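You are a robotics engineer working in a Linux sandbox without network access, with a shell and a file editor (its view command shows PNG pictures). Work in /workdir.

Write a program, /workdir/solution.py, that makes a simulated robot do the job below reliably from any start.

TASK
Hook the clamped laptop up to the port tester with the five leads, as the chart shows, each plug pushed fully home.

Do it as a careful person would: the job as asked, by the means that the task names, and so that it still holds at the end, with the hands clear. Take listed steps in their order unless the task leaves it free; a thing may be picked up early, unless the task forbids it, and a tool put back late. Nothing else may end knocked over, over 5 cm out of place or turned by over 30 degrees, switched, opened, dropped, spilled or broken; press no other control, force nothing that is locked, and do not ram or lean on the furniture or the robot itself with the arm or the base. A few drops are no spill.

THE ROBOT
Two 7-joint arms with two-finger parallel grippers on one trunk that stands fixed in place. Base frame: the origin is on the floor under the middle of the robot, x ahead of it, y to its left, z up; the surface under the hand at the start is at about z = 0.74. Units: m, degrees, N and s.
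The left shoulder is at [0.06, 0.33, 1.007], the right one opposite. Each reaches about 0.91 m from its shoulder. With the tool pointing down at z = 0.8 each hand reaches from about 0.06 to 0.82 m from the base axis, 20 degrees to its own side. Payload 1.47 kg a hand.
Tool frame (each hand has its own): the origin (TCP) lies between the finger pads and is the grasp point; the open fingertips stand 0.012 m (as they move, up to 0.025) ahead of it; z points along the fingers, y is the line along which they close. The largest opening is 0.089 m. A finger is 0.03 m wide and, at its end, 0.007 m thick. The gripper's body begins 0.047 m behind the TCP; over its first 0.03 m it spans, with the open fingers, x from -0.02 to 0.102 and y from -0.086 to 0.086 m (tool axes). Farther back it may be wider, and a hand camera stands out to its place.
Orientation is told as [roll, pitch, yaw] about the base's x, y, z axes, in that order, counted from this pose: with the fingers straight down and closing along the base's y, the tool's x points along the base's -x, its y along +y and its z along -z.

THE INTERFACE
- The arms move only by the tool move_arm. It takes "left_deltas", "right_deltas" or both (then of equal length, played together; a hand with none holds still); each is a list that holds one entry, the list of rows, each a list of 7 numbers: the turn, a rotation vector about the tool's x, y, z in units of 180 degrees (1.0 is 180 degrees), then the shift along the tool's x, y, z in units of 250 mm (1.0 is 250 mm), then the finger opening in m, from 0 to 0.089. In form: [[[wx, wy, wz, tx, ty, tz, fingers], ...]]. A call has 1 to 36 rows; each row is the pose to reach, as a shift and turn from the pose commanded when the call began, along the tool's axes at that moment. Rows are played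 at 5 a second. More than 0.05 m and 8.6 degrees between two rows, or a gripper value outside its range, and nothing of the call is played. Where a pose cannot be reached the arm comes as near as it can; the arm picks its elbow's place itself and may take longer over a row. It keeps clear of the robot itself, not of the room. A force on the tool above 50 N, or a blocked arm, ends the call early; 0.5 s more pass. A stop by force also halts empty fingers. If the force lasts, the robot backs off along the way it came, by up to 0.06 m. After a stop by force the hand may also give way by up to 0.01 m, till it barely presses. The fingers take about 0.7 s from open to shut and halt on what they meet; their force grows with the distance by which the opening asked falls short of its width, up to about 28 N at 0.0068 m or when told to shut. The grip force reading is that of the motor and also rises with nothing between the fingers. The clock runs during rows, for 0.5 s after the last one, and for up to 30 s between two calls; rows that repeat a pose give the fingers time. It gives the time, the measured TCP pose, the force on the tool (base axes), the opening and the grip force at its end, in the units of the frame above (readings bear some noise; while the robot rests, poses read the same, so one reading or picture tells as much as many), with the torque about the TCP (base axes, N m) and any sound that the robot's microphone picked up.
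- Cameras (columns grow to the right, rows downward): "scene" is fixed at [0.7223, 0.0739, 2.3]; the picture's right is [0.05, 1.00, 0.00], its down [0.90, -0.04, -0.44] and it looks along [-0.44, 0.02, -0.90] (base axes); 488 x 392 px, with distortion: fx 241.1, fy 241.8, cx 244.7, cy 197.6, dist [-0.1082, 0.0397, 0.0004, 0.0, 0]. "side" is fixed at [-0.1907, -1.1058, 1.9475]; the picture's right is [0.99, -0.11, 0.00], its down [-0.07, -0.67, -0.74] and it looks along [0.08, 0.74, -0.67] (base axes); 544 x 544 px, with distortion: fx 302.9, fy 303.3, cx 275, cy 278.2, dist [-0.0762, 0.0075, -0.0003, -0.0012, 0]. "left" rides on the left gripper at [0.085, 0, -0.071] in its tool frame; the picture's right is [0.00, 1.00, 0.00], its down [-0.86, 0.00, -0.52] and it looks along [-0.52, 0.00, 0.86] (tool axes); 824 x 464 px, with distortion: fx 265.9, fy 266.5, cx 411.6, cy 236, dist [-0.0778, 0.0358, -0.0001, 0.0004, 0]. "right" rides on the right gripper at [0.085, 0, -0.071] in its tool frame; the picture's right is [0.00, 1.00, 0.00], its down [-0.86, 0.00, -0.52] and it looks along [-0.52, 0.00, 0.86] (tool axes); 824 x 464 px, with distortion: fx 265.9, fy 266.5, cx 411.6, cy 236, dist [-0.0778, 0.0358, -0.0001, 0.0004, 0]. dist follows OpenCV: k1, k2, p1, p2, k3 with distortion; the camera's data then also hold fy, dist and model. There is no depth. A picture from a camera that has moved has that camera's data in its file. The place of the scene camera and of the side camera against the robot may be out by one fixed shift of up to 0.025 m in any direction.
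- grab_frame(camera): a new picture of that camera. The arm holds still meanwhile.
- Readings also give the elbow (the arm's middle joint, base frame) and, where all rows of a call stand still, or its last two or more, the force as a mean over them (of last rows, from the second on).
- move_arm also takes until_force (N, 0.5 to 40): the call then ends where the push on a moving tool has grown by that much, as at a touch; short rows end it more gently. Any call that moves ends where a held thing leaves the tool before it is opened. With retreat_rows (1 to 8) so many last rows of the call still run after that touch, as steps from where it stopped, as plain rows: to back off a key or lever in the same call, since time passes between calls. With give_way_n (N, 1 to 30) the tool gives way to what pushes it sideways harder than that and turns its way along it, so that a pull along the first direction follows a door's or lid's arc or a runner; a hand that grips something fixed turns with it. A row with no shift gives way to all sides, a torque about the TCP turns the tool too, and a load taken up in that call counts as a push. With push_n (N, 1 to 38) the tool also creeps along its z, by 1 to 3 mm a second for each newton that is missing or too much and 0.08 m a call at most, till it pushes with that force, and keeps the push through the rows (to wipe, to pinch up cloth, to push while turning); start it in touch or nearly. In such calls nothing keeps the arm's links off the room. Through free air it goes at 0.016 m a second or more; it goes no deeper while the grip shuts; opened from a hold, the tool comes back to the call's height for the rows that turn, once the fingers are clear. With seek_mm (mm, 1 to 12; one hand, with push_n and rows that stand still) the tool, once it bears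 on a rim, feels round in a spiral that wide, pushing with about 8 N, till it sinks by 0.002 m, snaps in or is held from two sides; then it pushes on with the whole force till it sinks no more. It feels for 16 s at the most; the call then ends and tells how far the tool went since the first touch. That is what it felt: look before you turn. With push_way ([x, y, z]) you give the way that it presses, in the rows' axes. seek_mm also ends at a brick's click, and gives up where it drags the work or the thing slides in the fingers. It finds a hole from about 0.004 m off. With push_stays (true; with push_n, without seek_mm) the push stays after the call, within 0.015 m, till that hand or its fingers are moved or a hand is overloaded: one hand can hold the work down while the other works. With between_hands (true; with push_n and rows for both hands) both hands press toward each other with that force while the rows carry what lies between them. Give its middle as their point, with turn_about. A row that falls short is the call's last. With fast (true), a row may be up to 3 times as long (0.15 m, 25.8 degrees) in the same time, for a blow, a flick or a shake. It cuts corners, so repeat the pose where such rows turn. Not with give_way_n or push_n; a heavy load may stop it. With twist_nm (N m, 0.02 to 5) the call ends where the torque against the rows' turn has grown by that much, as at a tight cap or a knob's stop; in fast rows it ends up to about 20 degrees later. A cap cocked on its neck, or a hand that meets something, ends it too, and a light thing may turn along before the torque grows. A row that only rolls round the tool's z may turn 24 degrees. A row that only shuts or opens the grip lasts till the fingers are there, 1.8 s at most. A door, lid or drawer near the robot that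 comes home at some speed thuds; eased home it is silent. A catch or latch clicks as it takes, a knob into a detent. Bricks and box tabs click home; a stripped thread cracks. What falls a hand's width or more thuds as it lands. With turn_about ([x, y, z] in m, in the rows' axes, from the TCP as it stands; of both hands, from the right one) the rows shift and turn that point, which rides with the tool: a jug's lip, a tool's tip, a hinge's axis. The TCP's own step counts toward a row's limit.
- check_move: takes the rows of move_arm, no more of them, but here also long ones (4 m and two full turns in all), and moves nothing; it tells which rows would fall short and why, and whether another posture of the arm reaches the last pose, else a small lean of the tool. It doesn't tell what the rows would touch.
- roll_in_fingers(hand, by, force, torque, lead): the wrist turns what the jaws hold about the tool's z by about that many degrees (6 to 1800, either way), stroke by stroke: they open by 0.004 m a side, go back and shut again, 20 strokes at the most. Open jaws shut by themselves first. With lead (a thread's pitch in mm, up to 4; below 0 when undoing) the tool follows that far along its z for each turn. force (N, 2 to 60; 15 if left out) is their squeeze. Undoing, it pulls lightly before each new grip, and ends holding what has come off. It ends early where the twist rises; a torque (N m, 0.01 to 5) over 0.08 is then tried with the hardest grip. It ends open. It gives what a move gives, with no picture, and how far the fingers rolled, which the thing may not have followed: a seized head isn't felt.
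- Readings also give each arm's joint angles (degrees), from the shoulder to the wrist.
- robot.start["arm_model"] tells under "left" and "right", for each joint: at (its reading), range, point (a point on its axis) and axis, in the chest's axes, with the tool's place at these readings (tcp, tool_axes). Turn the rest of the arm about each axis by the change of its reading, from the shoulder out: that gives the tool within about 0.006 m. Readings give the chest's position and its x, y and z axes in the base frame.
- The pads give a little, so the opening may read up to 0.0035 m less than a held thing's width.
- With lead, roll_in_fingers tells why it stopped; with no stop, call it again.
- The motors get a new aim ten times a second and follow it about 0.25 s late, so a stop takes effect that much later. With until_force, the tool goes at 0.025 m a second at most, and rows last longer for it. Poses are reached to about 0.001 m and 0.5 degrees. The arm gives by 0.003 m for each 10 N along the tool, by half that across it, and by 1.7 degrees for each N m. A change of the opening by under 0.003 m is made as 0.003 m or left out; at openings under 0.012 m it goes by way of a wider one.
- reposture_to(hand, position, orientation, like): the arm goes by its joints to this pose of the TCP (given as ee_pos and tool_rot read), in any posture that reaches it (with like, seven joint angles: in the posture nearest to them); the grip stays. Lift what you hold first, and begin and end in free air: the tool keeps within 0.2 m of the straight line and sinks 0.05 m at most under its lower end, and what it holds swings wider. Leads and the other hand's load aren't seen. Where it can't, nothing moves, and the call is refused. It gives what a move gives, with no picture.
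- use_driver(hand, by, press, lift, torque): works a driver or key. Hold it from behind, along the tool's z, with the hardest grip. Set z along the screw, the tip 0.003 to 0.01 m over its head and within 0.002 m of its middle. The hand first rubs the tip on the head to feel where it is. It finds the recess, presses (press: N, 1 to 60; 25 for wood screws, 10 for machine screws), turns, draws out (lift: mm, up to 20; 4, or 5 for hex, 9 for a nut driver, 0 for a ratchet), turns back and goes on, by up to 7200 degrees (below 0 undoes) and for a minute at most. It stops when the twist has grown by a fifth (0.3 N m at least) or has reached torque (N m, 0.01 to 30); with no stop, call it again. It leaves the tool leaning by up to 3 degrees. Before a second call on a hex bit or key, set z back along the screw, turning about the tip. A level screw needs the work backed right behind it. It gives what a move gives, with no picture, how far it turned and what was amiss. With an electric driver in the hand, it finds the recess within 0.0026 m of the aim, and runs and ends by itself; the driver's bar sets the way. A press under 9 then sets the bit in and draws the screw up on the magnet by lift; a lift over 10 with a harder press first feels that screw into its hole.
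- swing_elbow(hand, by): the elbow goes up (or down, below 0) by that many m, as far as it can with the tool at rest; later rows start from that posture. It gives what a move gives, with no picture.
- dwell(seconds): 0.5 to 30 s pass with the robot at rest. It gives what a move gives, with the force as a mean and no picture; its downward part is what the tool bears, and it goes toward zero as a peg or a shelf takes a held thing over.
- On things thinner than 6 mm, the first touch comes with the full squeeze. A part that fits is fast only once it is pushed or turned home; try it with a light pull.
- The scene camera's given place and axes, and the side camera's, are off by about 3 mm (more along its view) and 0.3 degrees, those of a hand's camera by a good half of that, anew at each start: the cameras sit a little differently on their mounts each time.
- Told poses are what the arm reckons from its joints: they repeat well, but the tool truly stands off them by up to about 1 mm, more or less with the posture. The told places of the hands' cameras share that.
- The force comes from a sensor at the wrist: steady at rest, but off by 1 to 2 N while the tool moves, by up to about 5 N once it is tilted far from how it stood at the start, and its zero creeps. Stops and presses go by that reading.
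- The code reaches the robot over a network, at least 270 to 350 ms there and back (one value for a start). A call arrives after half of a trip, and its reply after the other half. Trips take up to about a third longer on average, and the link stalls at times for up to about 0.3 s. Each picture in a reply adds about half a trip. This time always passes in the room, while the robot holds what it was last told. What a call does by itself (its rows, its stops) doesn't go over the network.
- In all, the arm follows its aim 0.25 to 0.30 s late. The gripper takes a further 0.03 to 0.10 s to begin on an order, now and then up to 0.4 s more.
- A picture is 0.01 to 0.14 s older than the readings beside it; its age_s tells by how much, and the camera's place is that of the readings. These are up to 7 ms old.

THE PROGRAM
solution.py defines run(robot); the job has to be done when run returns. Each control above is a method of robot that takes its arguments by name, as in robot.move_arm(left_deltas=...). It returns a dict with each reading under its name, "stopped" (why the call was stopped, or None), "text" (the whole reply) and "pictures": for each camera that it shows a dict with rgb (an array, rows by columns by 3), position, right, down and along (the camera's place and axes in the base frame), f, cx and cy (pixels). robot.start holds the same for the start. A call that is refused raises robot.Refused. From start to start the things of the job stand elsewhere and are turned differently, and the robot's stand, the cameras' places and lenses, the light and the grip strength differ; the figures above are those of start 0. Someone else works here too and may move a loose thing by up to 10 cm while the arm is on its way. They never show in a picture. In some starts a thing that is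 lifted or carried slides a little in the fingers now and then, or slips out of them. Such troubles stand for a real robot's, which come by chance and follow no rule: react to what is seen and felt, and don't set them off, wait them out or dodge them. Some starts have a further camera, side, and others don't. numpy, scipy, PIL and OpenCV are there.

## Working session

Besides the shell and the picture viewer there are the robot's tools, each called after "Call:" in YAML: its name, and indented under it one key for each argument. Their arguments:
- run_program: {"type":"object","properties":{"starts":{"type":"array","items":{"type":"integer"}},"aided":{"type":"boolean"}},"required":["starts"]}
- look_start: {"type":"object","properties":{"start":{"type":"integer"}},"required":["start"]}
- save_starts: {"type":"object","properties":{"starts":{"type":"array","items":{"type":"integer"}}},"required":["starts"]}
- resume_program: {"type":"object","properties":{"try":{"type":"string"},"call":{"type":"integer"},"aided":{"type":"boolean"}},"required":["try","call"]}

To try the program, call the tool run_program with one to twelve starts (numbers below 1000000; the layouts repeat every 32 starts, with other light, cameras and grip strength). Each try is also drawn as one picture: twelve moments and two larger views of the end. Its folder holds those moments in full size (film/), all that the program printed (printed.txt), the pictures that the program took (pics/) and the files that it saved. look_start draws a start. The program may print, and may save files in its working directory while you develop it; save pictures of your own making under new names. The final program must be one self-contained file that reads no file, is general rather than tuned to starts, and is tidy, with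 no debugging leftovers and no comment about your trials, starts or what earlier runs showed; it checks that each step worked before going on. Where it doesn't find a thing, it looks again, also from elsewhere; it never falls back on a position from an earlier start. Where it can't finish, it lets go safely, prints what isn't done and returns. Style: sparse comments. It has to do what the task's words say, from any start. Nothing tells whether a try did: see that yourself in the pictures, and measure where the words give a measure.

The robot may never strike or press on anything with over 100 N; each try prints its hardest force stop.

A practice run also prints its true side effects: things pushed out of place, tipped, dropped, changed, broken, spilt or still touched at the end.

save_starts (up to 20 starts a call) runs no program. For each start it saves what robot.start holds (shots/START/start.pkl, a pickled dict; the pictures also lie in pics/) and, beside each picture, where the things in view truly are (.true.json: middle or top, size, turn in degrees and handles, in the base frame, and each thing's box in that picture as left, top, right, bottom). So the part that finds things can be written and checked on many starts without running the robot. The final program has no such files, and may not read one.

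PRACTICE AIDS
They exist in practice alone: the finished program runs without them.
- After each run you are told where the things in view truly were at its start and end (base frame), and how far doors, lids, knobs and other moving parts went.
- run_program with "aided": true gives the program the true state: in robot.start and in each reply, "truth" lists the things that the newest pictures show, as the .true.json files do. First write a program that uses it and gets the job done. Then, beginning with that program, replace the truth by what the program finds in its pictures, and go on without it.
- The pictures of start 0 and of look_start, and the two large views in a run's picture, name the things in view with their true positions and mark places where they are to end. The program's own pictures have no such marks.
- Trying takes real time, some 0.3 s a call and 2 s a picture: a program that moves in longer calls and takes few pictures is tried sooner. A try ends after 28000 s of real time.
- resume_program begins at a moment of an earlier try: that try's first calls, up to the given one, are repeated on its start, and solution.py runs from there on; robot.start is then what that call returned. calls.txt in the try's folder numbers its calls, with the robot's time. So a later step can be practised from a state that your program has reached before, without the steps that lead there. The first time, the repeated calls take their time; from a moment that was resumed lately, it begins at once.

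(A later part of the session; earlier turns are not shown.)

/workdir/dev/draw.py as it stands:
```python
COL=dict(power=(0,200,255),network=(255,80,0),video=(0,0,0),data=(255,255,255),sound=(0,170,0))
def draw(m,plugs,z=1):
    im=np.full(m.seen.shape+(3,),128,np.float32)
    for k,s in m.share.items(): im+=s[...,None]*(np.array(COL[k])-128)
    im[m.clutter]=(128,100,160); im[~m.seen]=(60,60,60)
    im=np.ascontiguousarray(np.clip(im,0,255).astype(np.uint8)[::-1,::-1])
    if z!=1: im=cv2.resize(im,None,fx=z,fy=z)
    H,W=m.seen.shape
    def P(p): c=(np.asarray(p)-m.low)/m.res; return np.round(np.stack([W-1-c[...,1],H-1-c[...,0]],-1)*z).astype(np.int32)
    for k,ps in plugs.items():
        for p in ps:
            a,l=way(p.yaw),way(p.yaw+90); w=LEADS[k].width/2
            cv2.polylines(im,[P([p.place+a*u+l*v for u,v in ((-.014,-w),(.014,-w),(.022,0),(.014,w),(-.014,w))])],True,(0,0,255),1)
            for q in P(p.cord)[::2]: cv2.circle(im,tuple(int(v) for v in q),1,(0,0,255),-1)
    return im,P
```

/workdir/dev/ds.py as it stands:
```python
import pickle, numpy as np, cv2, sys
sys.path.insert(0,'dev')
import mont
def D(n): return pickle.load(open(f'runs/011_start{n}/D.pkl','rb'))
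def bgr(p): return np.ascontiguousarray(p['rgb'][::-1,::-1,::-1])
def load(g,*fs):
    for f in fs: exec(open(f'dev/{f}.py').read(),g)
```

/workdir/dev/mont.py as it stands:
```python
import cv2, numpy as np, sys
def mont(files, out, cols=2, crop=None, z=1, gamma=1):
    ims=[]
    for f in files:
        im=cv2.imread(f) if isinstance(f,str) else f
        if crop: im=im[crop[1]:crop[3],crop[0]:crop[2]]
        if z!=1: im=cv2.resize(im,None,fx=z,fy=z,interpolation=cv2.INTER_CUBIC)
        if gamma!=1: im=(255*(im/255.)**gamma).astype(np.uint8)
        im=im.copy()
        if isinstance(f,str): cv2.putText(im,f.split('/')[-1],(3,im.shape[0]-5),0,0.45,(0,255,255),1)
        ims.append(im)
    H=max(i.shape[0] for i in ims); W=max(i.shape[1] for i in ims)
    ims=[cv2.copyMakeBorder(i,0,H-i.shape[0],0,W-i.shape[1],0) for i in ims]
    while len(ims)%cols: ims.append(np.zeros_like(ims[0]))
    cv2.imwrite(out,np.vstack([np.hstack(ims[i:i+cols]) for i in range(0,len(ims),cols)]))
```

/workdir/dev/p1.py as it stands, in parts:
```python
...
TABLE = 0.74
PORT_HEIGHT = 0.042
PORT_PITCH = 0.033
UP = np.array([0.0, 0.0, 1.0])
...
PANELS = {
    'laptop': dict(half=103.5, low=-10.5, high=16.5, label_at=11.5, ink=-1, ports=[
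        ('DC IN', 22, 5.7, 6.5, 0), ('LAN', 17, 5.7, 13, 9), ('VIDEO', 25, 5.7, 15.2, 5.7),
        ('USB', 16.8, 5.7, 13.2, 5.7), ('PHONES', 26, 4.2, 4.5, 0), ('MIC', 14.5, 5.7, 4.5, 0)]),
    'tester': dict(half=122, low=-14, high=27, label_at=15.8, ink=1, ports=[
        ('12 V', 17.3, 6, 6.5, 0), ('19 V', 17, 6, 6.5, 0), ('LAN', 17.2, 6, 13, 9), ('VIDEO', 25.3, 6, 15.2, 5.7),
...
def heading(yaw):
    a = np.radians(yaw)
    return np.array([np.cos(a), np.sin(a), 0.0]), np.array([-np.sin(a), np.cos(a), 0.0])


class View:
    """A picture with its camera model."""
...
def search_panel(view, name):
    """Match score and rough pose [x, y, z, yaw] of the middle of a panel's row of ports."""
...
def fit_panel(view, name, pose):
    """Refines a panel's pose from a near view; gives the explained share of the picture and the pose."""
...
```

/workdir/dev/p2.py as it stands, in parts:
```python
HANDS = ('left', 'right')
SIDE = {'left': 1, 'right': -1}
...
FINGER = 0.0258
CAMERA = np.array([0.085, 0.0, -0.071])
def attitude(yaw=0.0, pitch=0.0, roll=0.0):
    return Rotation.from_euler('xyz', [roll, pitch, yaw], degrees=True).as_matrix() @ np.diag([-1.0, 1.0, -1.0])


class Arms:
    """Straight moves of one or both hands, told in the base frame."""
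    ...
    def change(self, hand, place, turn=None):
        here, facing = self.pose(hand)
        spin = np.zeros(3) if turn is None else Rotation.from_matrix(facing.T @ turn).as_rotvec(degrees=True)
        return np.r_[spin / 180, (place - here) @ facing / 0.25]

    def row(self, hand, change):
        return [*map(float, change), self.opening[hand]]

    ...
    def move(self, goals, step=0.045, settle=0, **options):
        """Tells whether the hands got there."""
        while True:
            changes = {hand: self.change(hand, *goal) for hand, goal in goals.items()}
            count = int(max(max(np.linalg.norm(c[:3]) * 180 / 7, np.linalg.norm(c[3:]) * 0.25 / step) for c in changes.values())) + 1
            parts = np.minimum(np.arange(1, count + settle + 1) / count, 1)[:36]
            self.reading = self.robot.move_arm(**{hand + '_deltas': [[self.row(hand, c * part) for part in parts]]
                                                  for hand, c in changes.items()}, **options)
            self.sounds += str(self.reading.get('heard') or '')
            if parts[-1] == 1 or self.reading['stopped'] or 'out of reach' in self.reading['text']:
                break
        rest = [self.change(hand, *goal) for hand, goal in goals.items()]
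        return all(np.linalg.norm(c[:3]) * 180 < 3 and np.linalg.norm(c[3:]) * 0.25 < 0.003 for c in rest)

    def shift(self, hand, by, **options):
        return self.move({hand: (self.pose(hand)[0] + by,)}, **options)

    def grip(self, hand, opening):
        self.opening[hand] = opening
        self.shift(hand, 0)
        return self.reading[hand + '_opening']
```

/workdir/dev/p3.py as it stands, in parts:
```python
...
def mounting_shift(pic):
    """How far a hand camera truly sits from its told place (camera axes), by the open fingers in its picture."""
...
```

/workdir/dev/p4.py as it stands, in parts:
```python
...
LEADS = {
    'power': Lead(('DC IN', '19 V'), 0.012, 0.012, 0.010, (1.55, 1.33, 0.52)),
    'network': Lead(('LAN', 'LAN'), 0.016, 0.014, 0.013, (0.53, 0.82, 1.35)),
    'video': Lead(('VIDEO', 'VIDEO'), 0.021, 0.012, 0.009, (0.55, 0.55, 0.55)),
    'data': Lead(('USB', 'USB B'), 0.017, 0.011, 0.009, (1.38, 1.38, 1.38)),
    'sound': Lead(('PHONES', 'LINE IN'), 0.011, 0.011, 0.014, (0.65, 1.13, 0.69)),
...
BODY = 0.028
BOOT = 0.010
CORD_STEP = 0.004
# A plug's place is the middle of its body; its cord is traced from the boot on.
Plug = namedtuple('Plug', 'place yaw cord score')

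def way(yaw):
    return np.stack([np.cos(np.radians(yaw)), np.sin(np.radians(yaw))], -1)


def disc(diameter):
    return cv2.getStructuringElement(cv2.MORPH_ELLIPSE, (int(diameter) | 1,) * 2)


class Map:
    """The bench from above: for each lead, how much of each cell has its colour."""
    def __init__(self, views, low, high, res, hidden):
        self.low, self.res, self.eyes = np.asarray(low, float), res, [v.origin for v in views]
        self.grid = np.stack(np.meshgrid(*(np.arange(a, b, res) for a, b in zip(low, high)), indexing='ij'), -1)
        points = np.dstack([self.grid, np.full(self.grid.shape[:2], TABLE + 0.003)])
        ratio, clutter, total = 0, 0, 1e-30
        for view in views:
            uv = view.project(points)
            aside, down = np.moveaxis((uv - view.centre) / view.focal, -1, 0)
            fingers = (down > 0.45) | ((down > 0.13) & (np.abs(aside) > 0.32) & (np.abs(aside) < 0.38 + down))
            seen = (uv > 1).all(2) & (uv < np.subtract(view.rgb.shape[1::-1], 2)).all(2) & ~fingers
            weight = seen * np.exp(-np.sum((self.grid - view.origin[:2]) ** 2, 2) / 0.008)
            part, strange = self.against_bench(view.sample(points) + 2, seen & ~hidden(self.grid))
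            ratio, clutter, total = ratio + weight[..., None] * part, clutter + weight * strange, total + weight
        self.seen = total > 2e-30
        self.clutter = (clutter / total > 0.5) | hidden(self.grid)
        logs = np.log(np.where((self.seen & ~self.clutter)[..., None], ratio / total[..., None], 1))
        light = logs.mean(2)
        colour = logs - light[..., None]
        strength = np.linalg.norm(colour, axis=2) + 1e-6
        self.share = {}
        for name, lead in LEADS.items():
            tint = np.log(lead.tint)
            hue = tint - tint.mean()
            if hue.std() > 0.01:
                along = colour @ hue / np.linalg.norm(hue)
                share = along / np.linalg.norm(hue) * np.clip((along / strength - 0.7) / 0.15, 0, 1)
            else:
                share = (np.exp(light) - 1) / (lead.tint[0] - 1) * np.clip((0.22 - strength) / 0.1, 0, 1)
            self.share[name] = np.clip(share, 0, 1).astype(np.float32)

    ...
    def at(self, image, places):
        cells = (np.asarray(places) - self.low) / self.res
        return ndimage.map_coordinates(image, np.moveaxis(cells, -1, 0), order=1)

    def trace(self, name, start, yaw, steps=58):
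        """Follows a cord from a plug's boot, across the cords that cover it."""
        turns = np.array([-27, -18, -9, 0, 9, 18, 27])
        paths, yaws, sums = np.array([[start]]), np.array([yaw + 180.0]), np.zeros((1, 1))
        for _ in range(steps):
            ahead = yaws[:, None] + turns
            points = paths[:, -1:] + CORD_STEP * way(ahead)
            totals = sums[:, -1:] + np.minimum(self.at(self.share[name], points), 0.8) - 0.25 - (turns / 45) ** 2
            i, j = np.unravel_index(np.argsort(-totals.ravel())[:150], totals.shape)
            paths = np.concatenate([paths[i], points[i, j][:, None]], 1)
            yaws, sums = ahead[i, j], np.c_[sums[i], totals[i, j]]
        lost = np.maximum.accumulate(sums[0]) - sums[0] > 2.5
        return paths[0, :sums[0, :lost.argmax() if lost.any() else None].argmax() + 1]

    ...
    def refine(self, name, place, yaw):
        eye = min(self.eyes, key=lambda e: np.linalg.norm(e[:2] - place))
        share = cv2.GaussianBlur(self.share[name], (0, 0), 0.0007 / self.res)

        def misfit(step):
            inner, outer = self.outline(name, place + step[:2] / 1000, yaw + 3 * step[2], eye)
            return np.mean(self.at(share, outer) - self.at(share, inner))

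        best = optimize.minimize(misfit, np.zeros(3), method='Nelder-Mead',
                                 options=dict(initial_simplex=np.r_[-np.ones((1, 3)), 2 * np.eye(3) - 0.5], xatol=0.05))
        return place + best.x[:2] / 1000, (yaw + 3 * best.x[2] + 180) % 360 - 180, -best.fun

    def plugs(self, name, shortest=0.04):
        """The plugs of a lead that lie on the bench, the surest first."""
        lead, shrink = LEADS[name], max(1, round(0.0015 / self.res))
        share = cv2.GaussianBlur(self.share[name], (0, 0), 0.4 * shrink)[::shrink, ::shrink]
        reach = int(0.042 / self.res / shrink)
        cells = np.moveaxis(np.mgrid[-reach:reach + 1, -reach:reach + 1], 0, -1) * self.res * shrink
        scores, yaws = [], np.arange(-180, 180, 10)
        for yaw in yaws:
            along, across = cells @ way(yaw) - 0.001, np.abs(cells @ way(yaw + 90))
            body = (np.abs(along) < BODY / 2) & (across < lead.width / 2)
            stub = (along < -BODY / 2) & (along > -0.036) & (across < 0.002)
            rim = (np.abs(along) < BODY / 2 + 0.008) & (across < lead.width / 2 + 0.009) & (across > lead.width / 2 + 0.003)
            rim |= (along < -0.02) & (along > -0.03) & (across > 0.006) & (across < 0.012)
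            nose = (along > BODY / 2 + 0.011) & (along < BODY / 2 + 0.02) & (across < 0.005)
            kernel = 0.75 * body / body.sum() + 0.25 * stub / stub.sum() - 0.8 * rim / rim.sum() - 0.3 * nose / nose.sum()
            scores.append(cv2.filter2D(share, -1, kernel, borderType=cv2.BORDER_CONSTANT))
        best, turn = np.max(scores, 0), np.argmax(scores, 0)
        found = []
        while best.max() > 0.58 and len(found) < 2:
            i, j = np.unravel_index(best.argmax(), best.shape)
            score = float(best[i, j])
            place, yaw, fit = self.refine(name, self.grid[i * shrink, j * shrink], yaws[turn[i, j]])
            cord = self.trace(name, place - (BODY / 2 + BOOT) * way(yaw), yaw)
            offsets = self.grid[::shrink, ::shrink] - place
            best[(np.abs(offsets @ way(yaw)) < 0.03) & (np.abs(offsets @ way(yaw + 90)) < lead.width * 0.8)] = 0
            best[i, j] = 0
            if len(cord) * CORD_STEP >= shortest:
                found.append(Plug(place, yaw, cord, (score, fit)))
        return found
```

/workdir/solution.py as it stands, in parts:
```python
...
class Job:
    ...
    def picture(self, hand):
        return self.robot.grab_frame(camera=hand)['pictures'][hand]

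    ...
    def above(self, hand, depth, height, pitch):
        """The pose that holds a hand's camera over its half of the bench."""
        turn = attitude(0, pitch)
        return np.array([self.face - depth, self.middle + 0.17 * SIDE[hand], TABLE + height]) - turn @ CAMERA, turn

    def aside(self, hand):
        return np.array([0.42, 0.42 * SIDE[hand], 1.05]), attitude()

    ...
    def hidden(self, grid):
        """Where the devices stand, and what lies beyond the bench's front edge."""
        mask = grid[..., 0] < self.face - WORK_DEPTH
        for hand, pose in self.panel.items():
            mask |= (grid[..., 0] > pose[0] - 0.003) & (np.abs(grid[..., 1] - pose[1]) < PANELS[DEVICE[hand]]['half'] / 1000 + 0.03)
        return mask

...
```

```bash
cd /workdir && df -h . | tail -1 && nproc && python - <<'E'
import re
s=open('dev/p4.py').read()
s=s.replace("""            aside, down = np.moveaxis((uv - view.centre) / view.focal, -1, 0)
            fingers = (down > 0.45) | ((down > 0.13) & (np.abs(aside) > 0.32) & (np.abs(aside) < 0.38 + down))
""","""            fingers = uv[..., 1] > view.centre[1] + 0.13 * view.focal[1]
""")
s=s.replace("Plug = namedtuple('Plug', 'place yaw cord score')","Plug = namedtuple('Plug', 'place yaw cord shows')")
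s=s.replace("""            score = float(best[i, j])
            place, yaw, fit = self.refine""","""            place, yaw = self.refine""")
s=s.replace("found.append(Plug(place, yaw, cord, (score, fit)))","found.append(Plug(place, yaw, cord, True))")
s=s.replace("(yaw + 3 * best.x[2] + 180) % 360 - 180, -best.fun","wrap(yaw + 3 * best.x[2])")
s=s.replace("""def disc(diameter):""","""def bearing(vector):
    return np.degrees(np.arctan2(vector[1], vector[0]))


def wrap(angle):
    return (angle + 180) % 360 - 180


def patch(place, yaw, along, across):
    \"\"\"A grid of points about a place, told along and across a yaw.\"\"\"
    return (place + np.multiply.outer(along, way(yaw))[:, None] + np.multiply.outer(across, way(yaw + 90))).reshape(-1, 2)


def disc(diameter):""")
s=s.replace("""    def trace(self, name""","""    def tube(self, path, radius):
        cells = np.round((np.asarray(path) - self.low) / self.res).astype(np.int32)[:, ::-1]
        return cv2.polylines(np.zeros(self.seen.shape, np.uint8), [cells.copy()], False, 1, int(2 * radius / self.res)) > 0

    def trace(self, name""")
open('dev/p4.py','w').write(s)
E
cat > dev/p5.py <<'E'


DEVICE = {'left': 'laptop', 'right': 'tester'}
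OTHER = {'left': 'right', 'right': 'left'}
WORK_DEPTH = 0.348
LEAD_SPAN = 0.41
LEAN = -15
GRIP_BACK = 0.005
GRIP_GAP = 0.004
PINCH_OPENING = 0.018


def in_reach(hand, place, yaw, pitch):
    """Whether an arm gets its tool down on the bench at this place and yaw."""
    arm = (place + 0.25 * np.sin(np.radians(pitch)) * way(yaw)) * [1, SIDE[hand]] - [0.06, 0.33]
    return 0.24 < np.linalg.norm(arm) < 0.70 and bearing(arm) - 28 < SIDE[hand] * yaw < 172


def grasp_pose(place, yaw):
    turn = attitude(yaw, LEAN)
    return np.r_[place - GRIP_BACK * way(yaw), TABLE + 0.0044] - FINGER * turn[:, 2], turn


class Bench:
    """What the robot knows of the devices and the leads."""

    def __init__(self, robot):
        self.robot, self.arms = robot, Arms(robot)
        self.shift = {hand: np.zeros(3) for hand in HANDS}
        self.panel, self.plugs, self.filled = {}, {}, set()

    @property
    def face(self):
        return np.mean([pose[0] for pose in self.panel.values()])

    @property
    def middle(self):
        return np.mean([pose[1] for pose in self.panel.values()])

    def port(self, name, hand):
        pose, labels = self.panel[hand], [port[0] for port in PANELS[DEVICE[hand]]['ports']]
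        slot = (len(labels) - 1) / 2 - labels.index(LEADS[name].ports[hand == 'right'])
        return pose[:2] + slot * PORT_PITCH * way(pose[3] + 90)

    def empty(self, name):
        return [hand for hand in HANDS if (name, hand) not in self.filled]

    def picture(self, hand):
        return self.robot.grab_frame(camera=hand)['pictures'][hand]

    def view(self, hand):
        return View(self.picture(hand), self.shift[hand])

    def above(self, hand, depth, height, pitch):
        """The pose that holds a hand's camera over its half of the bench."""
        turn = attitude(0, pitch)
        return np.array([self.face - depth, self.middle + 0.17 * SIDE[hand], TABLE + height]) - turn @ CAMERA, turn

    def find_panels(self):
        for hand in HANDS:
            self.panel[hand] = search_panel(View(self.robot.start['pictures'][hand]), DEVICE[hand])[1]
        self.arms.move({hand: self.above(hand, 0.33, 0.2, 10) for hand in HANDS})
        for hand in HANDS:
            score, self.shift[hand] = mounting_shift(self.picture(hand))
        self.arms.move({hand: (np.array([pose[0] - 0.022, pose[1], TABLE + 0.11]), attitude(0, LEAN))
                        for hand, pose in self.panel.items()}, settle=2)
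        for hand in HANDS:
            score, self.panel[hand] = fit_panel(self.view(hand), DEVICE[hand], self.panel[hand])

    def hidden(self, grid):
        """Where the devices stand, and what lies beyond the bench's front edge."""
        mask = grid[..., 0] < self.face - WORK_DEPTH
        for hand, pose in self.panel.items():
            mask |= (grid[..., 0] > pose[0] - 0.003) & (np.abs(grid[..., 1] - pose[1]) < PANELS[DEVICE[hand]]['half'] / 1000 + 0.03)
        return mask

    def survey(self):
        self.arms.move({hand: self.above(hand, 0.222, 0.405, 8) for hand in HANDS}, settle=1)
        centre = np.array([self.face, self.middle])
        self.map = Map([self.view(hand) for hand in HANDS], centre + [-0.35, -0.52], centre + [0.02, 0.44], 0.001, self.hidden)
        for name in LEADS:
            found = self.map.plugs(name)[:len(self.empty(name))] if self.empty(name) else []
            self.plugs[name] = sorted(found, key=lambda plug: -plug.place[1])

    def room(self, name, plug):
        """Each cell's distance from all that the fingers must miss when they go for this plug or its cord."""
        depth = self.face - self.map.grid[..., 0]
        own = self.map.tube(plug.cord, 0.007) | self.map.tube(plug.place + np.outer([-0.02, 0.022], way(plug.yaw)), LEADS[name].width / 2 + 0.009)
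        taken = self.map.clutter | ~self.map.seen | (depth < 0.006)
        for other, share in self.map.share.items():
            taken |= (share > 0.55) & ~(own & (other == name))
        for port in self.filled:
            taken |= (depth < 0.105) & (np.abs(self.map.grid[..., 1] - self.port(*port)[1]) < 0.03 + 0.2 * depth)
        taken = cv2.morphologyEx(taken.astype(np.uint8), cv2.MORPH_OPEN, np.ones((2, 2)))
        return cv2.distanceTransform(1 - taken, cv2.DIST_L2, 3) * self.map.res

    def headroom(self, place, yaw, pitch):
        """Whether the gripper's body stays short of the devices and of the bottles beside the tester."""
        x, y = patch(place, yaw, np.array([0.02, -0.102]) + 0.0013 * pitch, [-0.075, 0, 0.075]).T
        return bool(np.all(self.face - x > np.where(y < self.middle - 0.34, 0.045, 0)))

    def grasp_room(self, name, place, yaw, room):
        reach = LEADS[name].width / 2 + GRIP_GAP + 0.007
        return self.map.at(room, patch(place, yaw, np.linspace(-0.02, 0.01, 9), np.linspace(-reach, reach, 11))).min()

    def takers(self, place, yaw):
        return [hand for hand in HANDS if in_reach(hand, place, yaw, LEAN) and self.headroom(place, yaw, LEAN)]

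    def slack(self, name, place, length):
        """Whether so much cord reaches from a lead's plugged-in end to this place."""
        return all(np.linalg.norm(place - self.port(name, hand) + [0.038, 0]) < length for hand in HANDS if (name, hand) in self.filled)

    def best_drag(self, name, plug, hand):
        """Where to pinch a plug's cord and where to pull it, so that the plug comes to lie in the open."""
        room, options = self.room(name, plug), []
        for i in range(4, min(len(plug.cord) - 2, 45), 3):
            start, yaw = plug.cord[i], bearing(plug.cord[i - 2] - plug.cord[i + 2])
            reach = PINCH_OPENING / 2 + 0.007
            free = self.map.at(room, patch(start, yaw, np.linspace(-0.015, 0.015, 9), np.linspace(-reach, reach, 9))).min()
            grips = [(h, a) for h in sorted(HANDS, key=lambda h: -SIDE[h] * start[1]) for a in sorted((yaw, wrap(yaw + 180)), key=abs)
                     if in_reach(h, start, a, 0) and self.headroom(start, a, 0)]
            length = BODY / 2 + BOOT + i * CORD_STEP
            for swing in range(-48, 49, 12) if grips else ():
                for pull in np.arange(0.03, 0.25, 0.015):
                    end = start + pull * way(bearing(start - plug.place) + swing)
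                    facing = bearing(plug.place - end)
                    place = end + length * way(facing)
                    grip = next((g for g in grips if in_reach(g[0], end, g[1], 0) and self.headroom(end, g[1], 0)), None)
                    takers = self.takers(place, facing)
                    if not (grip and takers and end[0] > 0.24 and self.face - place[0] < 0.24 and self.slack(name, end, LEAD_SPAN - i * CORD_STEP)):
                        continue
                    cost = (8 * max(0, 1 - free / 0.004) + 3 * max(0, 1 - self.grasp_room(name, place, facing, room) / 0.012) +
                            (hand not in takers) + 0.01 * abs(swing) + 2 * pull + 10 * max(0, pull - length) + 0.5 * (abs(grip[1]) > 90))
                    options.append((cost, grip[0], start, grip[1], end))
        return min(options, key=lambda option: option[0], default=None)

    def best_spot(self, name, plug, hand):
        """An open place in the middle where both hands can take a plug that goes to this hand's side."""
        room, options = self.room(name, plug), []
        partners = [other.place for other in self.plugs[name] if other is not plug]
        for depth in np.arange(0.15, 0.275, 0.01):
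            for side in np.arange(-0.2, 0.2, 0.01):
                place, yaw = np.array([self.face - depth, self.middle + side]), 35 * SIDE[hand]
                if len(self.takers(place, yaw)) == 2 and self.slack(name, place, LEAD_SPAN - 0.05):
                    stretch = max([np.linalg.norm(place - other) - 0.34 for other in partners] + [0])
                    cost = 3 * max(0, 1 - self.grasp_room(name, place, yaw, room) / 0.015) + 20 * stretch + 4 * abs(side) + 4 * abs(depth - 0.23)
                    options.append((cost, place, yaw))
        return min(options, key=lambda option: option[0])[1:]
E
cat > dev/p6.py <<'E'


class Job(Bench):
    def __init__(self, robot):
        super().__init__(robot)
        self.balked = []

    def approach(self, hand, place, turn):
        """Brings one hand to a pose over the bench while the other steps aside."""
        goals = {hand: (place, turn), OTHER[hand]: (np.array([0.38, -0.52 * SIDE[hand], 1.1]), attitude(-20 * SIDE[hand]))}
        return self.arms.move(goals, settle=1) or self.arms.move({hand: goals[hand]}, settle=1)

    def lower(self, hand, place, turn):
        """Sets the fingers down by feel; tells how far above the aim they came to rest."""
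        self.arms.move({hand: (place + 0.016 * UP, turn)})
        self.arms.move({hand: (place, turn)}, step=0.004, until_force=5, settle=1)
        return self.arms.pose(hand)[0][2] - place[2]

    def let_go(self, hand, opening):
        self.arms.grip(hand, opening)
        self.arms.shift(hand, [-0.01, 0, TABLE + 0.13 - self.arms.pose(hand)[0][2]])

    def holds(self, name, hand):
        return abs(self.arms.reading[hand + '_opening'] - LEADS[name].width) < 0.0013

    def pick(self, name, plug, hand):
        """Takes a plug up; gives the TCP's height at which it had lain, or None."""
        lead, arms = LEADS[name], self.arms
        arms.opening[hand] = lead.width + 2 * GRIP_GAP
        over = next((p for p in plug.place + np.outer([0.05, 0.025], way(plug.yaw)) if hand in self.takers(p, plug.yaw)), plug.place)
        if not self.approach(hand, np.r_[over, TABLE + 0.115], attitude(plug.yaw, LEAN)):
            return None
        near = Map([self.view(hand)], plug.place - 0.07, plug.place + 0.07, 0.0005, self.hidden)
        same = [p for p in near.plugs(name, 0) if np.linalg.norm(p.place - plug.place) < 0.012 and abs(wrap(p.yaw - plug.yaw)) < 15]
        if not same:
            return None
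        if self.lower(hand, *grasp_pose(*same[0][:2])) < 0.0025:
            arms.grip(hand, 0)
        if not (arms.opening[hand] == 0 and self.holds(name, hand)):
            self.let_go(hand, lead.width + 2 * GRIP_GAP)
            return None
        level = arms.pose(hand)[0][2]
        arms.shift(hand, np.r_[-0.02 * way(plug.yaw), 0.11], step=0.03)
        return level

    def put_down(self, name, plug, hand, level, bound_for):
        place, turn = grasp_pose(*self.best_spot(name, plug, bound_for))
        self.arms.move({hand: (np.r_[place[:2], level + 0.11], turn)}, step=0.03)
        self.lower(hand, np.r_[place[:2], level + 0.0005], turn)
        self.let_go(hand, LEADS[name].width + 2 * GRIP_GAP)

    def relay(self, name, plug, hand, bound_for):
        level = self.pick(name, plug, hand)
        if level is not None:
            self.put_down(name, plug, hand, level, bound_for)
        return level is not None

    def push(self, hand, home, turn, force):
        self.arms.move({hand: (home + 0.016 * heading(self.panel[hand][3])[0], turn)}, step=0.0016, until_force=force)
        return self.arms.pose(hand)[0][0] - home[0]

    def insert(self, name, hand, level):
        """Pushes the held plug into its port; tells whether it went home."""
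        lead, arms = LEADS[name], self.arms
        ahead, turn = heading(self.panel[hand][3])[0], attitude(self.panel[hand][3], LEAN)
        home = np.r_[self.port(name, hand), level + PORT_HEIGHT - lead.height / 2] - (BODY / 2 + GRIP_BACK + FINGER * turn[0, 2]) * ahead
        before = home - (lead.tip + 0.006) * ahead
        if not (arms.move({hand: (before + 0.06 * UP, turn)}, step=0.03) and self.holds(name, hand)):
            return False
        arms.move({hand: (before, turn)}, step=0.015, settle=1)
        arms.sounds = ''
        depth = self.push(hand, home, turn, 26)
        if 'snap' not in arms.sounds and depth < -0.005 and self.holds(name, hand):
            arms.move({hand: (home + (depth - 0.003) * ahead, turn)}, step=0.01, settle=1)
            arms.play({hand: [np.zeros(6)] * 5}, push_n=24, seek_mm=6, push_way=[float(v) for v in ahead @ turn])
            depth = arms.pose(hand)[0][0] - home[0]
        if 'snap' not in arms.sounds and depth > -0.005 and self.holds(name, hand):
            # The fingers may have met the panel first: take the plug farther back.
            arms.grip(hand, lead.width + 0.004)
            arms.move({hand: (home + (depth - 0.005) * ahead, turn)}, step=0.01, settle=1)
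            arms.grip(hand, 0)
            if self.holds(name, hand) and self.push(hand, home, turn, 33) < depth - 0.003:
                return True
        if 'snap' in arms.sounds:
            return True
        arms.move({hand: (before - 0.004 * ahead, turn)}, step=0.004)
        arms.shift(hand, 0.06 * UP)
        return False

    def plug_in(self, name, plug, hand):
        level = self.pick(name, plug, hand)
        if level is None:
            return False
        if self.insert(name, hand, level):
            self.filled.add((name, hand))
            self.let_go(hand, LEADS[name].width + 2 * GRIP_GAP)
        elif self.arms.reading[hand + '_opening'] > 0.002:
            self.put_down(name, plug, hand, level, hand)
        return True

    def drag(self, name, plug, bound_for):
        best = self.best_drag(name, plug, bound_for)
        if best is None:
            return False
        _, hand, start, yaw, end = best
        arms, turn, level = self.arms, attitude(yaw), TABLE + FINGER - 0.0003
        arms.opening[hand] = PINCH_OPENING
        if not self.approach(hand, np.r_[start, TABLE + 0.12], turn):
            return False
        held = self.lower(hand, np.r_[start, level], turn) < 0.0025 and 0.001 < arms.grip(hand, 0) < 0.005
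        if held:
            arms.move({hand: (np.r_[start + 0.1 * (end - start), level + 0.008], turn)}, step=0.01)
            arms.move({hand: (np.r_[end, level + 0.008], turn)}, step=0.012)
        self.let_go(hand, PINCH_OPENING)
        return held

    def next_step(self, name):
        """The cost of what a lead needs next, that step, and its plug and hands."""
        pairs = list(zip(self.empty(name), self.plugs[name]))
        if len(pairs) < len(self.empty(name)):
            return None
        takers = {}
        for hand, plug in pairs:
            balks = sum(other == name and np.linalg.norm(place - plug.place) < 0.015 for other, place in self.balked)
            free = plug.shows and not balks and self.grasp_room(name, plug.place, plug.yaw, self.room(name, plug)) > 0.0015
            takers[hand] = self.takers(plug.place, plug.yaw) if free else []
            if not takers[hand]:
                return 2 + 3 * max(0, balks - 1), self.drag, (plug, hand)
        direct = []
        for hand, plug in pairs:
            port = self.port(name, hand)
            # A plug may neither cross its partner's cord nor tow the partner along.
            if hand in takers[hand] and all(SIDE[hand] * (port[1] - other.place[1]) > 0.07 and np.linalg.norm(port - other.place) < LEAD_SPAN
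                                            for _, other in pairs if other is not plug):
                direct.append((np.linalg.norm(port - plug.place), plug, hand))
        if direct:
            return 0, self.plug_in, min(direct, key=lambda option: option[0])[1:]
        hand, plug = max(pairs, key=lambda pair: SIDE[pair[0]] * (self.middle - pair[1].place[1]))
        return 3, self.relay, (plug, max(takers[hand], key=lambda h: SIDE[h] * plug.place[1]), hand)

    def urgency(self, name):
        """Leads that are begun come first, then those that lie across others."""
        others = [other for other in LEADS if other != name and self.empty(other)]
        crossings = sum(self.map.at(self.map.share[other], plug.cord).max() > 0.7 for plug in self.plugs[name] for other in others)
        return 4 * (name == self.current) + 0.3 * min(crossings, 2)

    def work(self):
        self.find_panels()
        self.current = None
        for _ in range(40):
            self.survey()
            steps = [(step[0] - self.urgency(name), name, *step[1:]) for name in LEADS if self.empty(name) for step in [self.next_step(name)] if step]
            if not steps:
                break
            _, self.current, action, details = min(steps, key=lambda step: step[0])
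            if not action(self.current, *details):
                self.balked.append((self.current, details[0].place))


def run(robot):
    Job(robot).work()
E
python - <<'E'
s=open('/workdir/dev/p2.py').read()
old=s[s.index("    def row(self"):s.index("    def shift(self")]
new='''    def play(self, changes, **options):
        rows = {hand + '_deltas': [[[*map(float, change), self.opening[hand]] for change in path]] for hand, path in changes.items()}
        self.reading = self.robot.move_arm(**rows, **options)
        self.sounds += str(self.reading.get('heard') or '')

    def move(self, goals, step=0.045, settle=0, **options):
        """Tells whether the hands got there."""
        for _ in range(4):
            changes = {hand: self.change(hand, *goal) for hand, goal in goals.items()}
            count = int(max(max(np.linalg.norm(c[:3]) * 180 / 7, np.linalg.norm(c[3:]) * 0.25 / step) for c in changes.values())) + 1
            parts = np.minimum(np.arange(1, count + settle + 1) / count, 1)[:36]
            self.play({hand: np.outer(parts, change) for hand, change in changes.items()}, **options)
            if parts[-1] == 1 or self.reading['stopped']:
                break
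        rest = [self.change(hand, *goal) for hand, goal in goals.items()]
        return all(np.linalg.norm(c[:3]) * 180 < 3 and np.linalg.norm(c[3:]) * 0.25 < 0.004 for c in rest)

'''
open('/workdir/dev/p2.py','w').write(s.replace(old,new))
E
cat > dev/dbg.py <<'E'


import pickle, traceback
np.set_printoptions(precision=3, suppress=True, linewidth=200)
class Spy:
    def __init__(s, r): s.r, s.n, s.start, s.clock, s.last = r, 0, r.start, 0, {}
    def __getattr__(s, k):
        f = getattr(s.r, k)
        if k == 'Refused': return f
        def g(*a, **kw):
            o = f(*a, **kw); s.n += 1; s.clock = o.get('clock', s.clock)
            if k == 'grab_frame': s.last[kw['camera']] = s.n; s.truth = o.get('truth')
            st = o.get('stopped')
            if o.get('heard') and o['heard'] != 'snap': log('  !! heard', o['heard'], 'call', s.n)
            if st and 'as much as was asked' not in st: log('  !! stopped', st[:110], 'call', s.n)
            if 'out of reach' in o.get('text', '') or 'fell short' in o.get('text', ''): log('  !! reach', s.n, [l for l in o['text'].split('\n') if 'reach' in l or 'short' in l][0][:150])
            return o
        return g
LOG = open('log.txt', 'w')
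def log(*a): print(*a, file=LOG, flush=True)
class Dbg(Job):
    k = -1; story = ''
    def survey(s, *a):
        r = super().survey(*a); s.k += 1
        s.im, s.P = draw(s.map, s.plugs); s.save('')
        pickle.dump(dict(shift=s.shift, panel=s.panel, filled=set(s.filled), pics=dict(s.robot.last), call=s.robot.n, balked=list(s.balked), current=s.current), open(f's{s.k:02d}.pkl', 'wb'))
        miss = [n for n in LEADS if len(s.plugs[n]) < len(s.empty(n)) or not all(p.shows for p in s.plugs[n])]
        if miss: log(f'  !! survey {s.k} misses', miss); s.story += '?'
        return r
    def save(s, tag):
        cv2.putText(s.im, f'{s.k} {tag}', (5, 45), 0, 0.7, (0, 255, 255), 2); cv2.imwrite(f'm{s.k:02d}.png', s.im)
    def act(s, kind, name, plug, *a):
        log(f'{s.k} t={s.robot.clock:.0f} call {s.robot.n}', kind, name, *a, 'd %.3f y %.3f yaw %.0f' % (s.face - plug.place[0], plug.place[1] - s.middle, plug.yaw))
        cv2.circle(s.im, tuple(map(int, s.P(plug.place))), 25, (255, 0, 255), 2); s.save(f'{kind} {name} {a[0]}')
        before = len(s.filled); r = getattr(Job, kind)(s, name, plug, *a)
        s.story += ' ' + dict(drag='d', relay='r', plug_in='I')[kind] + name[0] + ('' if r and (kind != 'plug_in' or len(s.filled) > before) else '!')
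        if not r: log('  !! failed', s.arms.reading['left_opening'], s.arms.reading['right_opening'])
        return r
    def drag(s, *a): return s.act('drag', *a)
    def relay(s, *a): return s.act('relay', *a)
    def plug_in(s, *a): return s.act('plug_in', *a)
    def best_drag(s, *a):
        b = super().best_drag(*a); log('   drag', b)
        if b: cv2.arrowedLine(s.im, tuple(map(int, s.P(b[2]))), tuple(map(int, s.P(b[4]))), (255, 0, 255), 2); s.save('')
        return b
    def lower(s, hand, place, turn):
        r = super().lower(hand, place, turn)
        if r > 0.002: log('   lower rest %.4f' % r)
        return r
    def holds(s, name, hand):
        r = super().holds(name, hand)
        if not r: log('   !! opening', s.arms.reading[hand + '_opening'])
        return r
    def push(s, hand, home, turn, force):
        r = super().push(hand, home, turn, force)
        log('   push', force, (s.arms.pose(hand)[0] - home) * 1000, s.arms.reading.get('heard'))
        if 'snap' not in s.arms.sounds: s.story += ' (nosnap)'
        return r
def run(robot):
    j = Dbg(Spy(robot))
    try: j.work()
    except Exception: log(traceback.format_exc()); j.story += ' EXC'
    print(len(j.filled), 'filled', 't=%.0f' % j.robot.clock, j.story)
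E
cat > dev/build.sh <<'E'
cd /workdir; cat dev/p1.py dev/p2.py dev/p3.py dev/p4.py dev/p5.py dev/p6.py dev/draw.py dev/dbg.py > solution.py
E
cat > dev/t6.py <<'E'
import sys,time; sys.path.insert(0,'dev')
from ds import *
load(globals(),'p1','p2','p3','p4','p5','p6','draw')
np.set_printoptions(precision=3,suppress=True,linewidth=200)
cal=pickle.load(open('dev/cal.pkl','rb'))
class R: start={}
for n in range(12):
  d=D(n); j=Job(R()); j.panel={h:np.array(d['coarse'][h],float) for h in HANDS}; j.current=None
  for h in HANDS: j.panel[h][0]=0.635+round((j.panel[h][0]-0.635)/0.05)*0.05
  j.arms.move=lambda *a,**k:True; j.view=lambda h:View(d['survey'][h]['pic'],cal[n,h])
  t0=time.time(); j.survey(); t1=time.time()
  o=[]
  for k in LEADS:
    s=j.next_step(k); o.append(f'{k[0]}:{s[1].__name__}/{s[2][1][0]} u{j.urgency(k):.1f}' if s else k+' none')
    if s and s[1].__name__=='drag': t=time.time(); b=j.best_drag(k,*s[2]); o[-1]+=' c%.1f %.1fs'%(b[0] if b else -1,time.time()-t)
    if s and s[1].__name__=='relay': b=j.best_spot(k,s[2][0],s[2][2]); o[-1]+=' (%.2f,%.2f)'%(j.face-b[0][0],b[0][1]-j.middle)
  print(n,o)
E
python dev/t6.py
```

```text
/dev/vda        252G  2.1G   80G   3% /
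2
0 ['p:drag/r u0.0 c0.1 0.4s', 'n:relay/r u0.0 (0.23,-0.08)', 'v:drag/l u0.0 c0.8 0.3s', 'd:relay/l u0.0 (0.23,0.07)', 's:plug_in/r u0.0']
1 ['p:plug_in/l u0.0', 'n:drag/r u0.0 c0.1 0.2s', 'v:plug_in/r u0.0', 'd:drag/r u0.3 c1.1 0.4s', 's:drag/l u0.0 c0.1 0.3s']
2 ['p:plug_in/l u0.0', 'n:drag/r u0.0 c0.1 0.2s', 'v:plug_in/r u0.0', 'd:drag/l u0.0 c0.1 0.3s', 's:drag/r u0.3 c0.1 0.4s']
3 ['p:plug_in/l u0.0', 'n:drag/r u0.0 c0.1 0.2s', 'v:plug_in/l u0.0', 'd:relay/l u0.0 (0.25,-0.01)', 's:plug_in/r u0.0']
4 ['p:drag/l u0.0 c0.4 0.2s', 'n:relay/r u0.3 (0.23,-0.04)', 'v:plug_in/l u0.0', 'd:drag/l u0.0 c0.1 0.4s', 's:plug_in/r u0.3']
5 ['p:plug_in/l u0.0', 'n:relay/r u0.0 (0.23,0.00)', 'v:plug_in/r u0.0', 'd:drag/l u0.0 c0.1 0.3s', 's:drag/l u0.0 c0.1 0.4s']
6 ['p:drag/r u0.0 c9.5 0.2s', 'n:relay/r u0.0 (0.23,-0.06)', 'v:plug_in/l u0.0', 'd:drag/l u0.0 c0.7 0.1s', 's:drag/l u0.0 c0.1 0.3s']
7 ['p:drag/l u0.3 c0.1 0.3s', 'n:drag/r u0.0 c0.1 0.2s', 'v:plug_in/r u0.6', 'd:drag/r u0.0 c0.3 0.4s', 's:plug_in/r u0.3']
8 ['p:plug_in/l u0.0', 'n:drag/r u0.0 c0.2 0.1s', 'v:plug_in/l u0.0', 'd:drag/l u0.0 c0.1 0.3s', 's:drag/l u0.0 c0.1 0.3s']
9 ['p:drag/r u0.3 c1.3 0.4s', 'n:drag/r u0.0 c0.1 0.2s', 'v:drag/l u0.0 c0.3 0.4s', 'd:drag/l u0.0 c0.1 0.3s', 's:plug_in/l u0.3']
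10 ['p:drag/l u0.0 c0.6 0.4s', 'n:drag/r u0.0 c0.2 0.1s', 'v:drag/r u0.0 c0.1 0.3s', 'd:relay/l u0.0 (0.23,0.00)', 's:plug_in/r u0.0']
11 ['p:plug_in/l u0.0', 'n:drag/l u0.0 c2.1 0.0s', 'v:plug_in/r u0.0', 'd:drag/l u0.0 c0.2 0.3s', 's:plug_in/r u0.0']
```

```bash
cd /workdir && cat > dev/t7.py <<'E'
import sys,time; sys.path.insert(0,'dev')
from ds import *
load(globals(),'p1','p2','p3','p4','p5','p6','draw')
np.set_printoptions(precision=3,suppress=True,linewidth=200)
cal=pickle.load(open('dev/cal.pkl','rb'))
class R: start={}
ims=[]
for n in range(12):
  d=D(n); j=Job(R()); j.panel={h:np.array(d['coarse'][h],float) for h in HANDS}; j.current=None
  for h in HANDS: j.panel[h][0]=0.635+round((j.panel[h][0]-0.635)/0.05)*0.05
  j.arms.move=lambda *a,**k:True; j.view=lambda h:View(d['survey'][h]['pic'],cal[n,h])
  j.survey(); im,P=draw(j.map,{})
  for k in LEADS:
    for p in j.plugs[k]:
      room=j.room(k,p); r=j.grasp_room(k,p.place,p.yaw,room)
      if r<=0.0015:
        t=im.copy(); t[room[::-1,::-1]==0]=t[room[::-1,::-1]==0]*0.5+np.array([0,0,127])
        t=cv2.copyMakeBorder(t,40,40,40,40,0); c=P(p.place)+40
        t=cv2.resize(t[c[1]-40:c[1]+40,c[0]-40:c[0]+40],None,fx=2,fy=2,interpolation=0); cv2.putText(t,f'{n} {k}',(2,155),0,0.5,(0,255,255),1); ims.append(t)
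mont.mont(ims,'v/a.png',10)
E
python dev/t7.py
```

```text
(no output)
```

View /workdir/v/a.png

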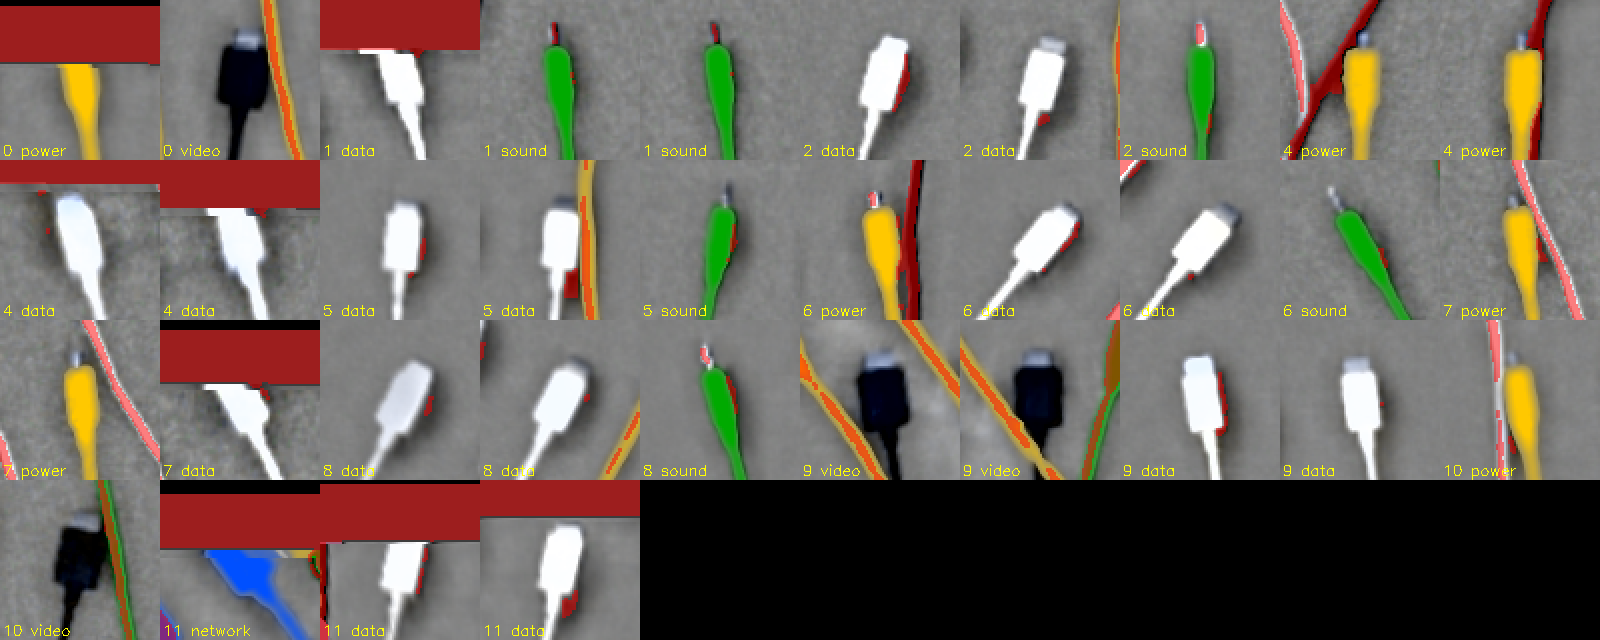

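```bash
cd /workdir && cat > dev/t8.py <<'E'
import sys,time; sys.path.insert(0,'dev')
from ds import *
load(globals(),'p1','p2','p3','p4','p5','p6','draw')
np.set_printoptions(precision=2,suppress=True,linewidth=200)
cal=pickle.load(open('dev/cal.pkl','rb'))
class R: start={}
for n in range(12):
  d=D(n); j=Job(R()); j.panel={h:np.array(d['coarse'][h],float) for h in HANDS}; j.current=None
  for h in HANDS: j.panel[h][0]=0.635+round((j.panel[h][0]-0.635)/0.05)*0.05
  j.arms.move=lambda *a,**k:True; j.view=lambda h:View(d['survey'][h]['pic'],cal[n,h])
  j.survey(); m=j.map; o=[]
  for k in LEADS:
    c=np.concatenate([p.cord for p in j.plugs[k]]); v=m.at(cv2.dilate(m.share[k],np.ones((3,3))),c)
    own=np.zeros(m.seen.shape,bool)
    for p in j.plugs[k]: own|=m.tube(np.r_[[p.place+0.025*way(p.yaw)],p.cord],0.02)
    rest=np.zeros(m.seen.shape,bool)
    for kk in LEADS:
      for p in j.plugs[kk]: rest|=m.tube(np.r_[[p.place+0.005*way(p.yaw)],p.cord],0.02)
    f=np.sort(m.share[k][rest&~own])[::-1]
    o.append(f'{k[0]} {np.percentile(v,[10,50])} f{f[[5,50]]}')
  print(n,*o)
E
python dev/t8.py
```

```text
0 p [0.66 0.71] f[0.02 0.02] n [0.73 0.79] f[0.16 0.14] v [1. 1.] f[0.6  0.52] d [1. 1.] f[1.   0.68] s [0.72 0.83] f[0.05 0.03]
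1 p [0.72 0.8 ] f[0.05 0.03] n [0.75 0.81] f[0.19 0.17] v [1. 1.] f[0.95 0.69] d [1. 1.] f[1. 1.] s [0.76 0.91] f[0.07 0.05]
2 p [0.63 0.72] f[0.04 0.03] n [0.67 0.75] f[0.16 0.14] v [1. 1.] f[0.78 0.65] d [0.87 1.  ] f[1. 1.] s [0.64 0.72] f[0.06 0.05]
3 p [0.67 0.75] f[0.07 0.02] n [0.77 0.87] f[0.15 0.13] v [1. 1.] f[1.   0.78] d [0.88 1.  ] f[1.   0.86] s [0.77 0.88] f[0.07 0.04]
4 p [0.61 0.7 ] f[0.07 0.05] n [0.73 0.87] f[0.24 0.2 ] v [0.87 1.  ] f[1. 1.] d [0.85 1.  ] f[1.   0.61] s [0.74 0.8 ] f[0.07 0.05]
5 p [0.6  0.69] f[0.05 0.04] n [0.7  0.79] f[0.11 0.1 ] v [1. 1.] f[0.95 0.77] d [0.87 1.  ] f[0.65 0.42] s [0.71 0.82] f[0.04 0.03]
6 p [0.76 0.82] f[0.45 0.21] n [0.75 0.79] f[0.16 0.14] v [1. 1.] f[1. 1.] d [0.89 1.  ] f[1.   0.82] s [0.76 0.81] f[0.05 0.04]
7 p [0.69 0.78] f[0.2  0.07] n [0.56 0.63] f[0.18 0.15] v [1. 1.] f[0.72 0.65] d [1. 1.] f[0.63 0.54] s [0.62 0.69] f[0.08 0.06]
8 p [0.58 0.62] f[0.35 0.31] n [0.77 0.83] f[0.14 0.13] v [1. 1.] f[1. 1.] d [0.45 0.7 ] f[1.   0.89] s [0.78 0.87] f[0.03 0.02]
9 p [0.61 0.69] f[0.09 0.06] n [0.7  0.77] f[0.19 0.18] v [0.94 1.  ] f[1. 1.] d [0.98 1.  ] f[1.   0.73] s [0.69 0.79] f[0.03 0.02]
10 p [0.55 0.6 ] f[0.16 0.13] n [0.67 0.74] f[0.15 0.12] v [1. 1.] f[0.7  0.57] d [0.75 0.89] f[0.97 0.6 ] s [0.72 0.79] f[0.08 0.05]
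11 p [0.65 0.72] f[0.03 0.02] n [0.64 0.7 ] f[0.13 0.11] v [0.99 1.  ] f[0.71 0.61] d [0.73 0.98] f[1. 1.] s [0.7  0.79] f[0.03 0.02]
```

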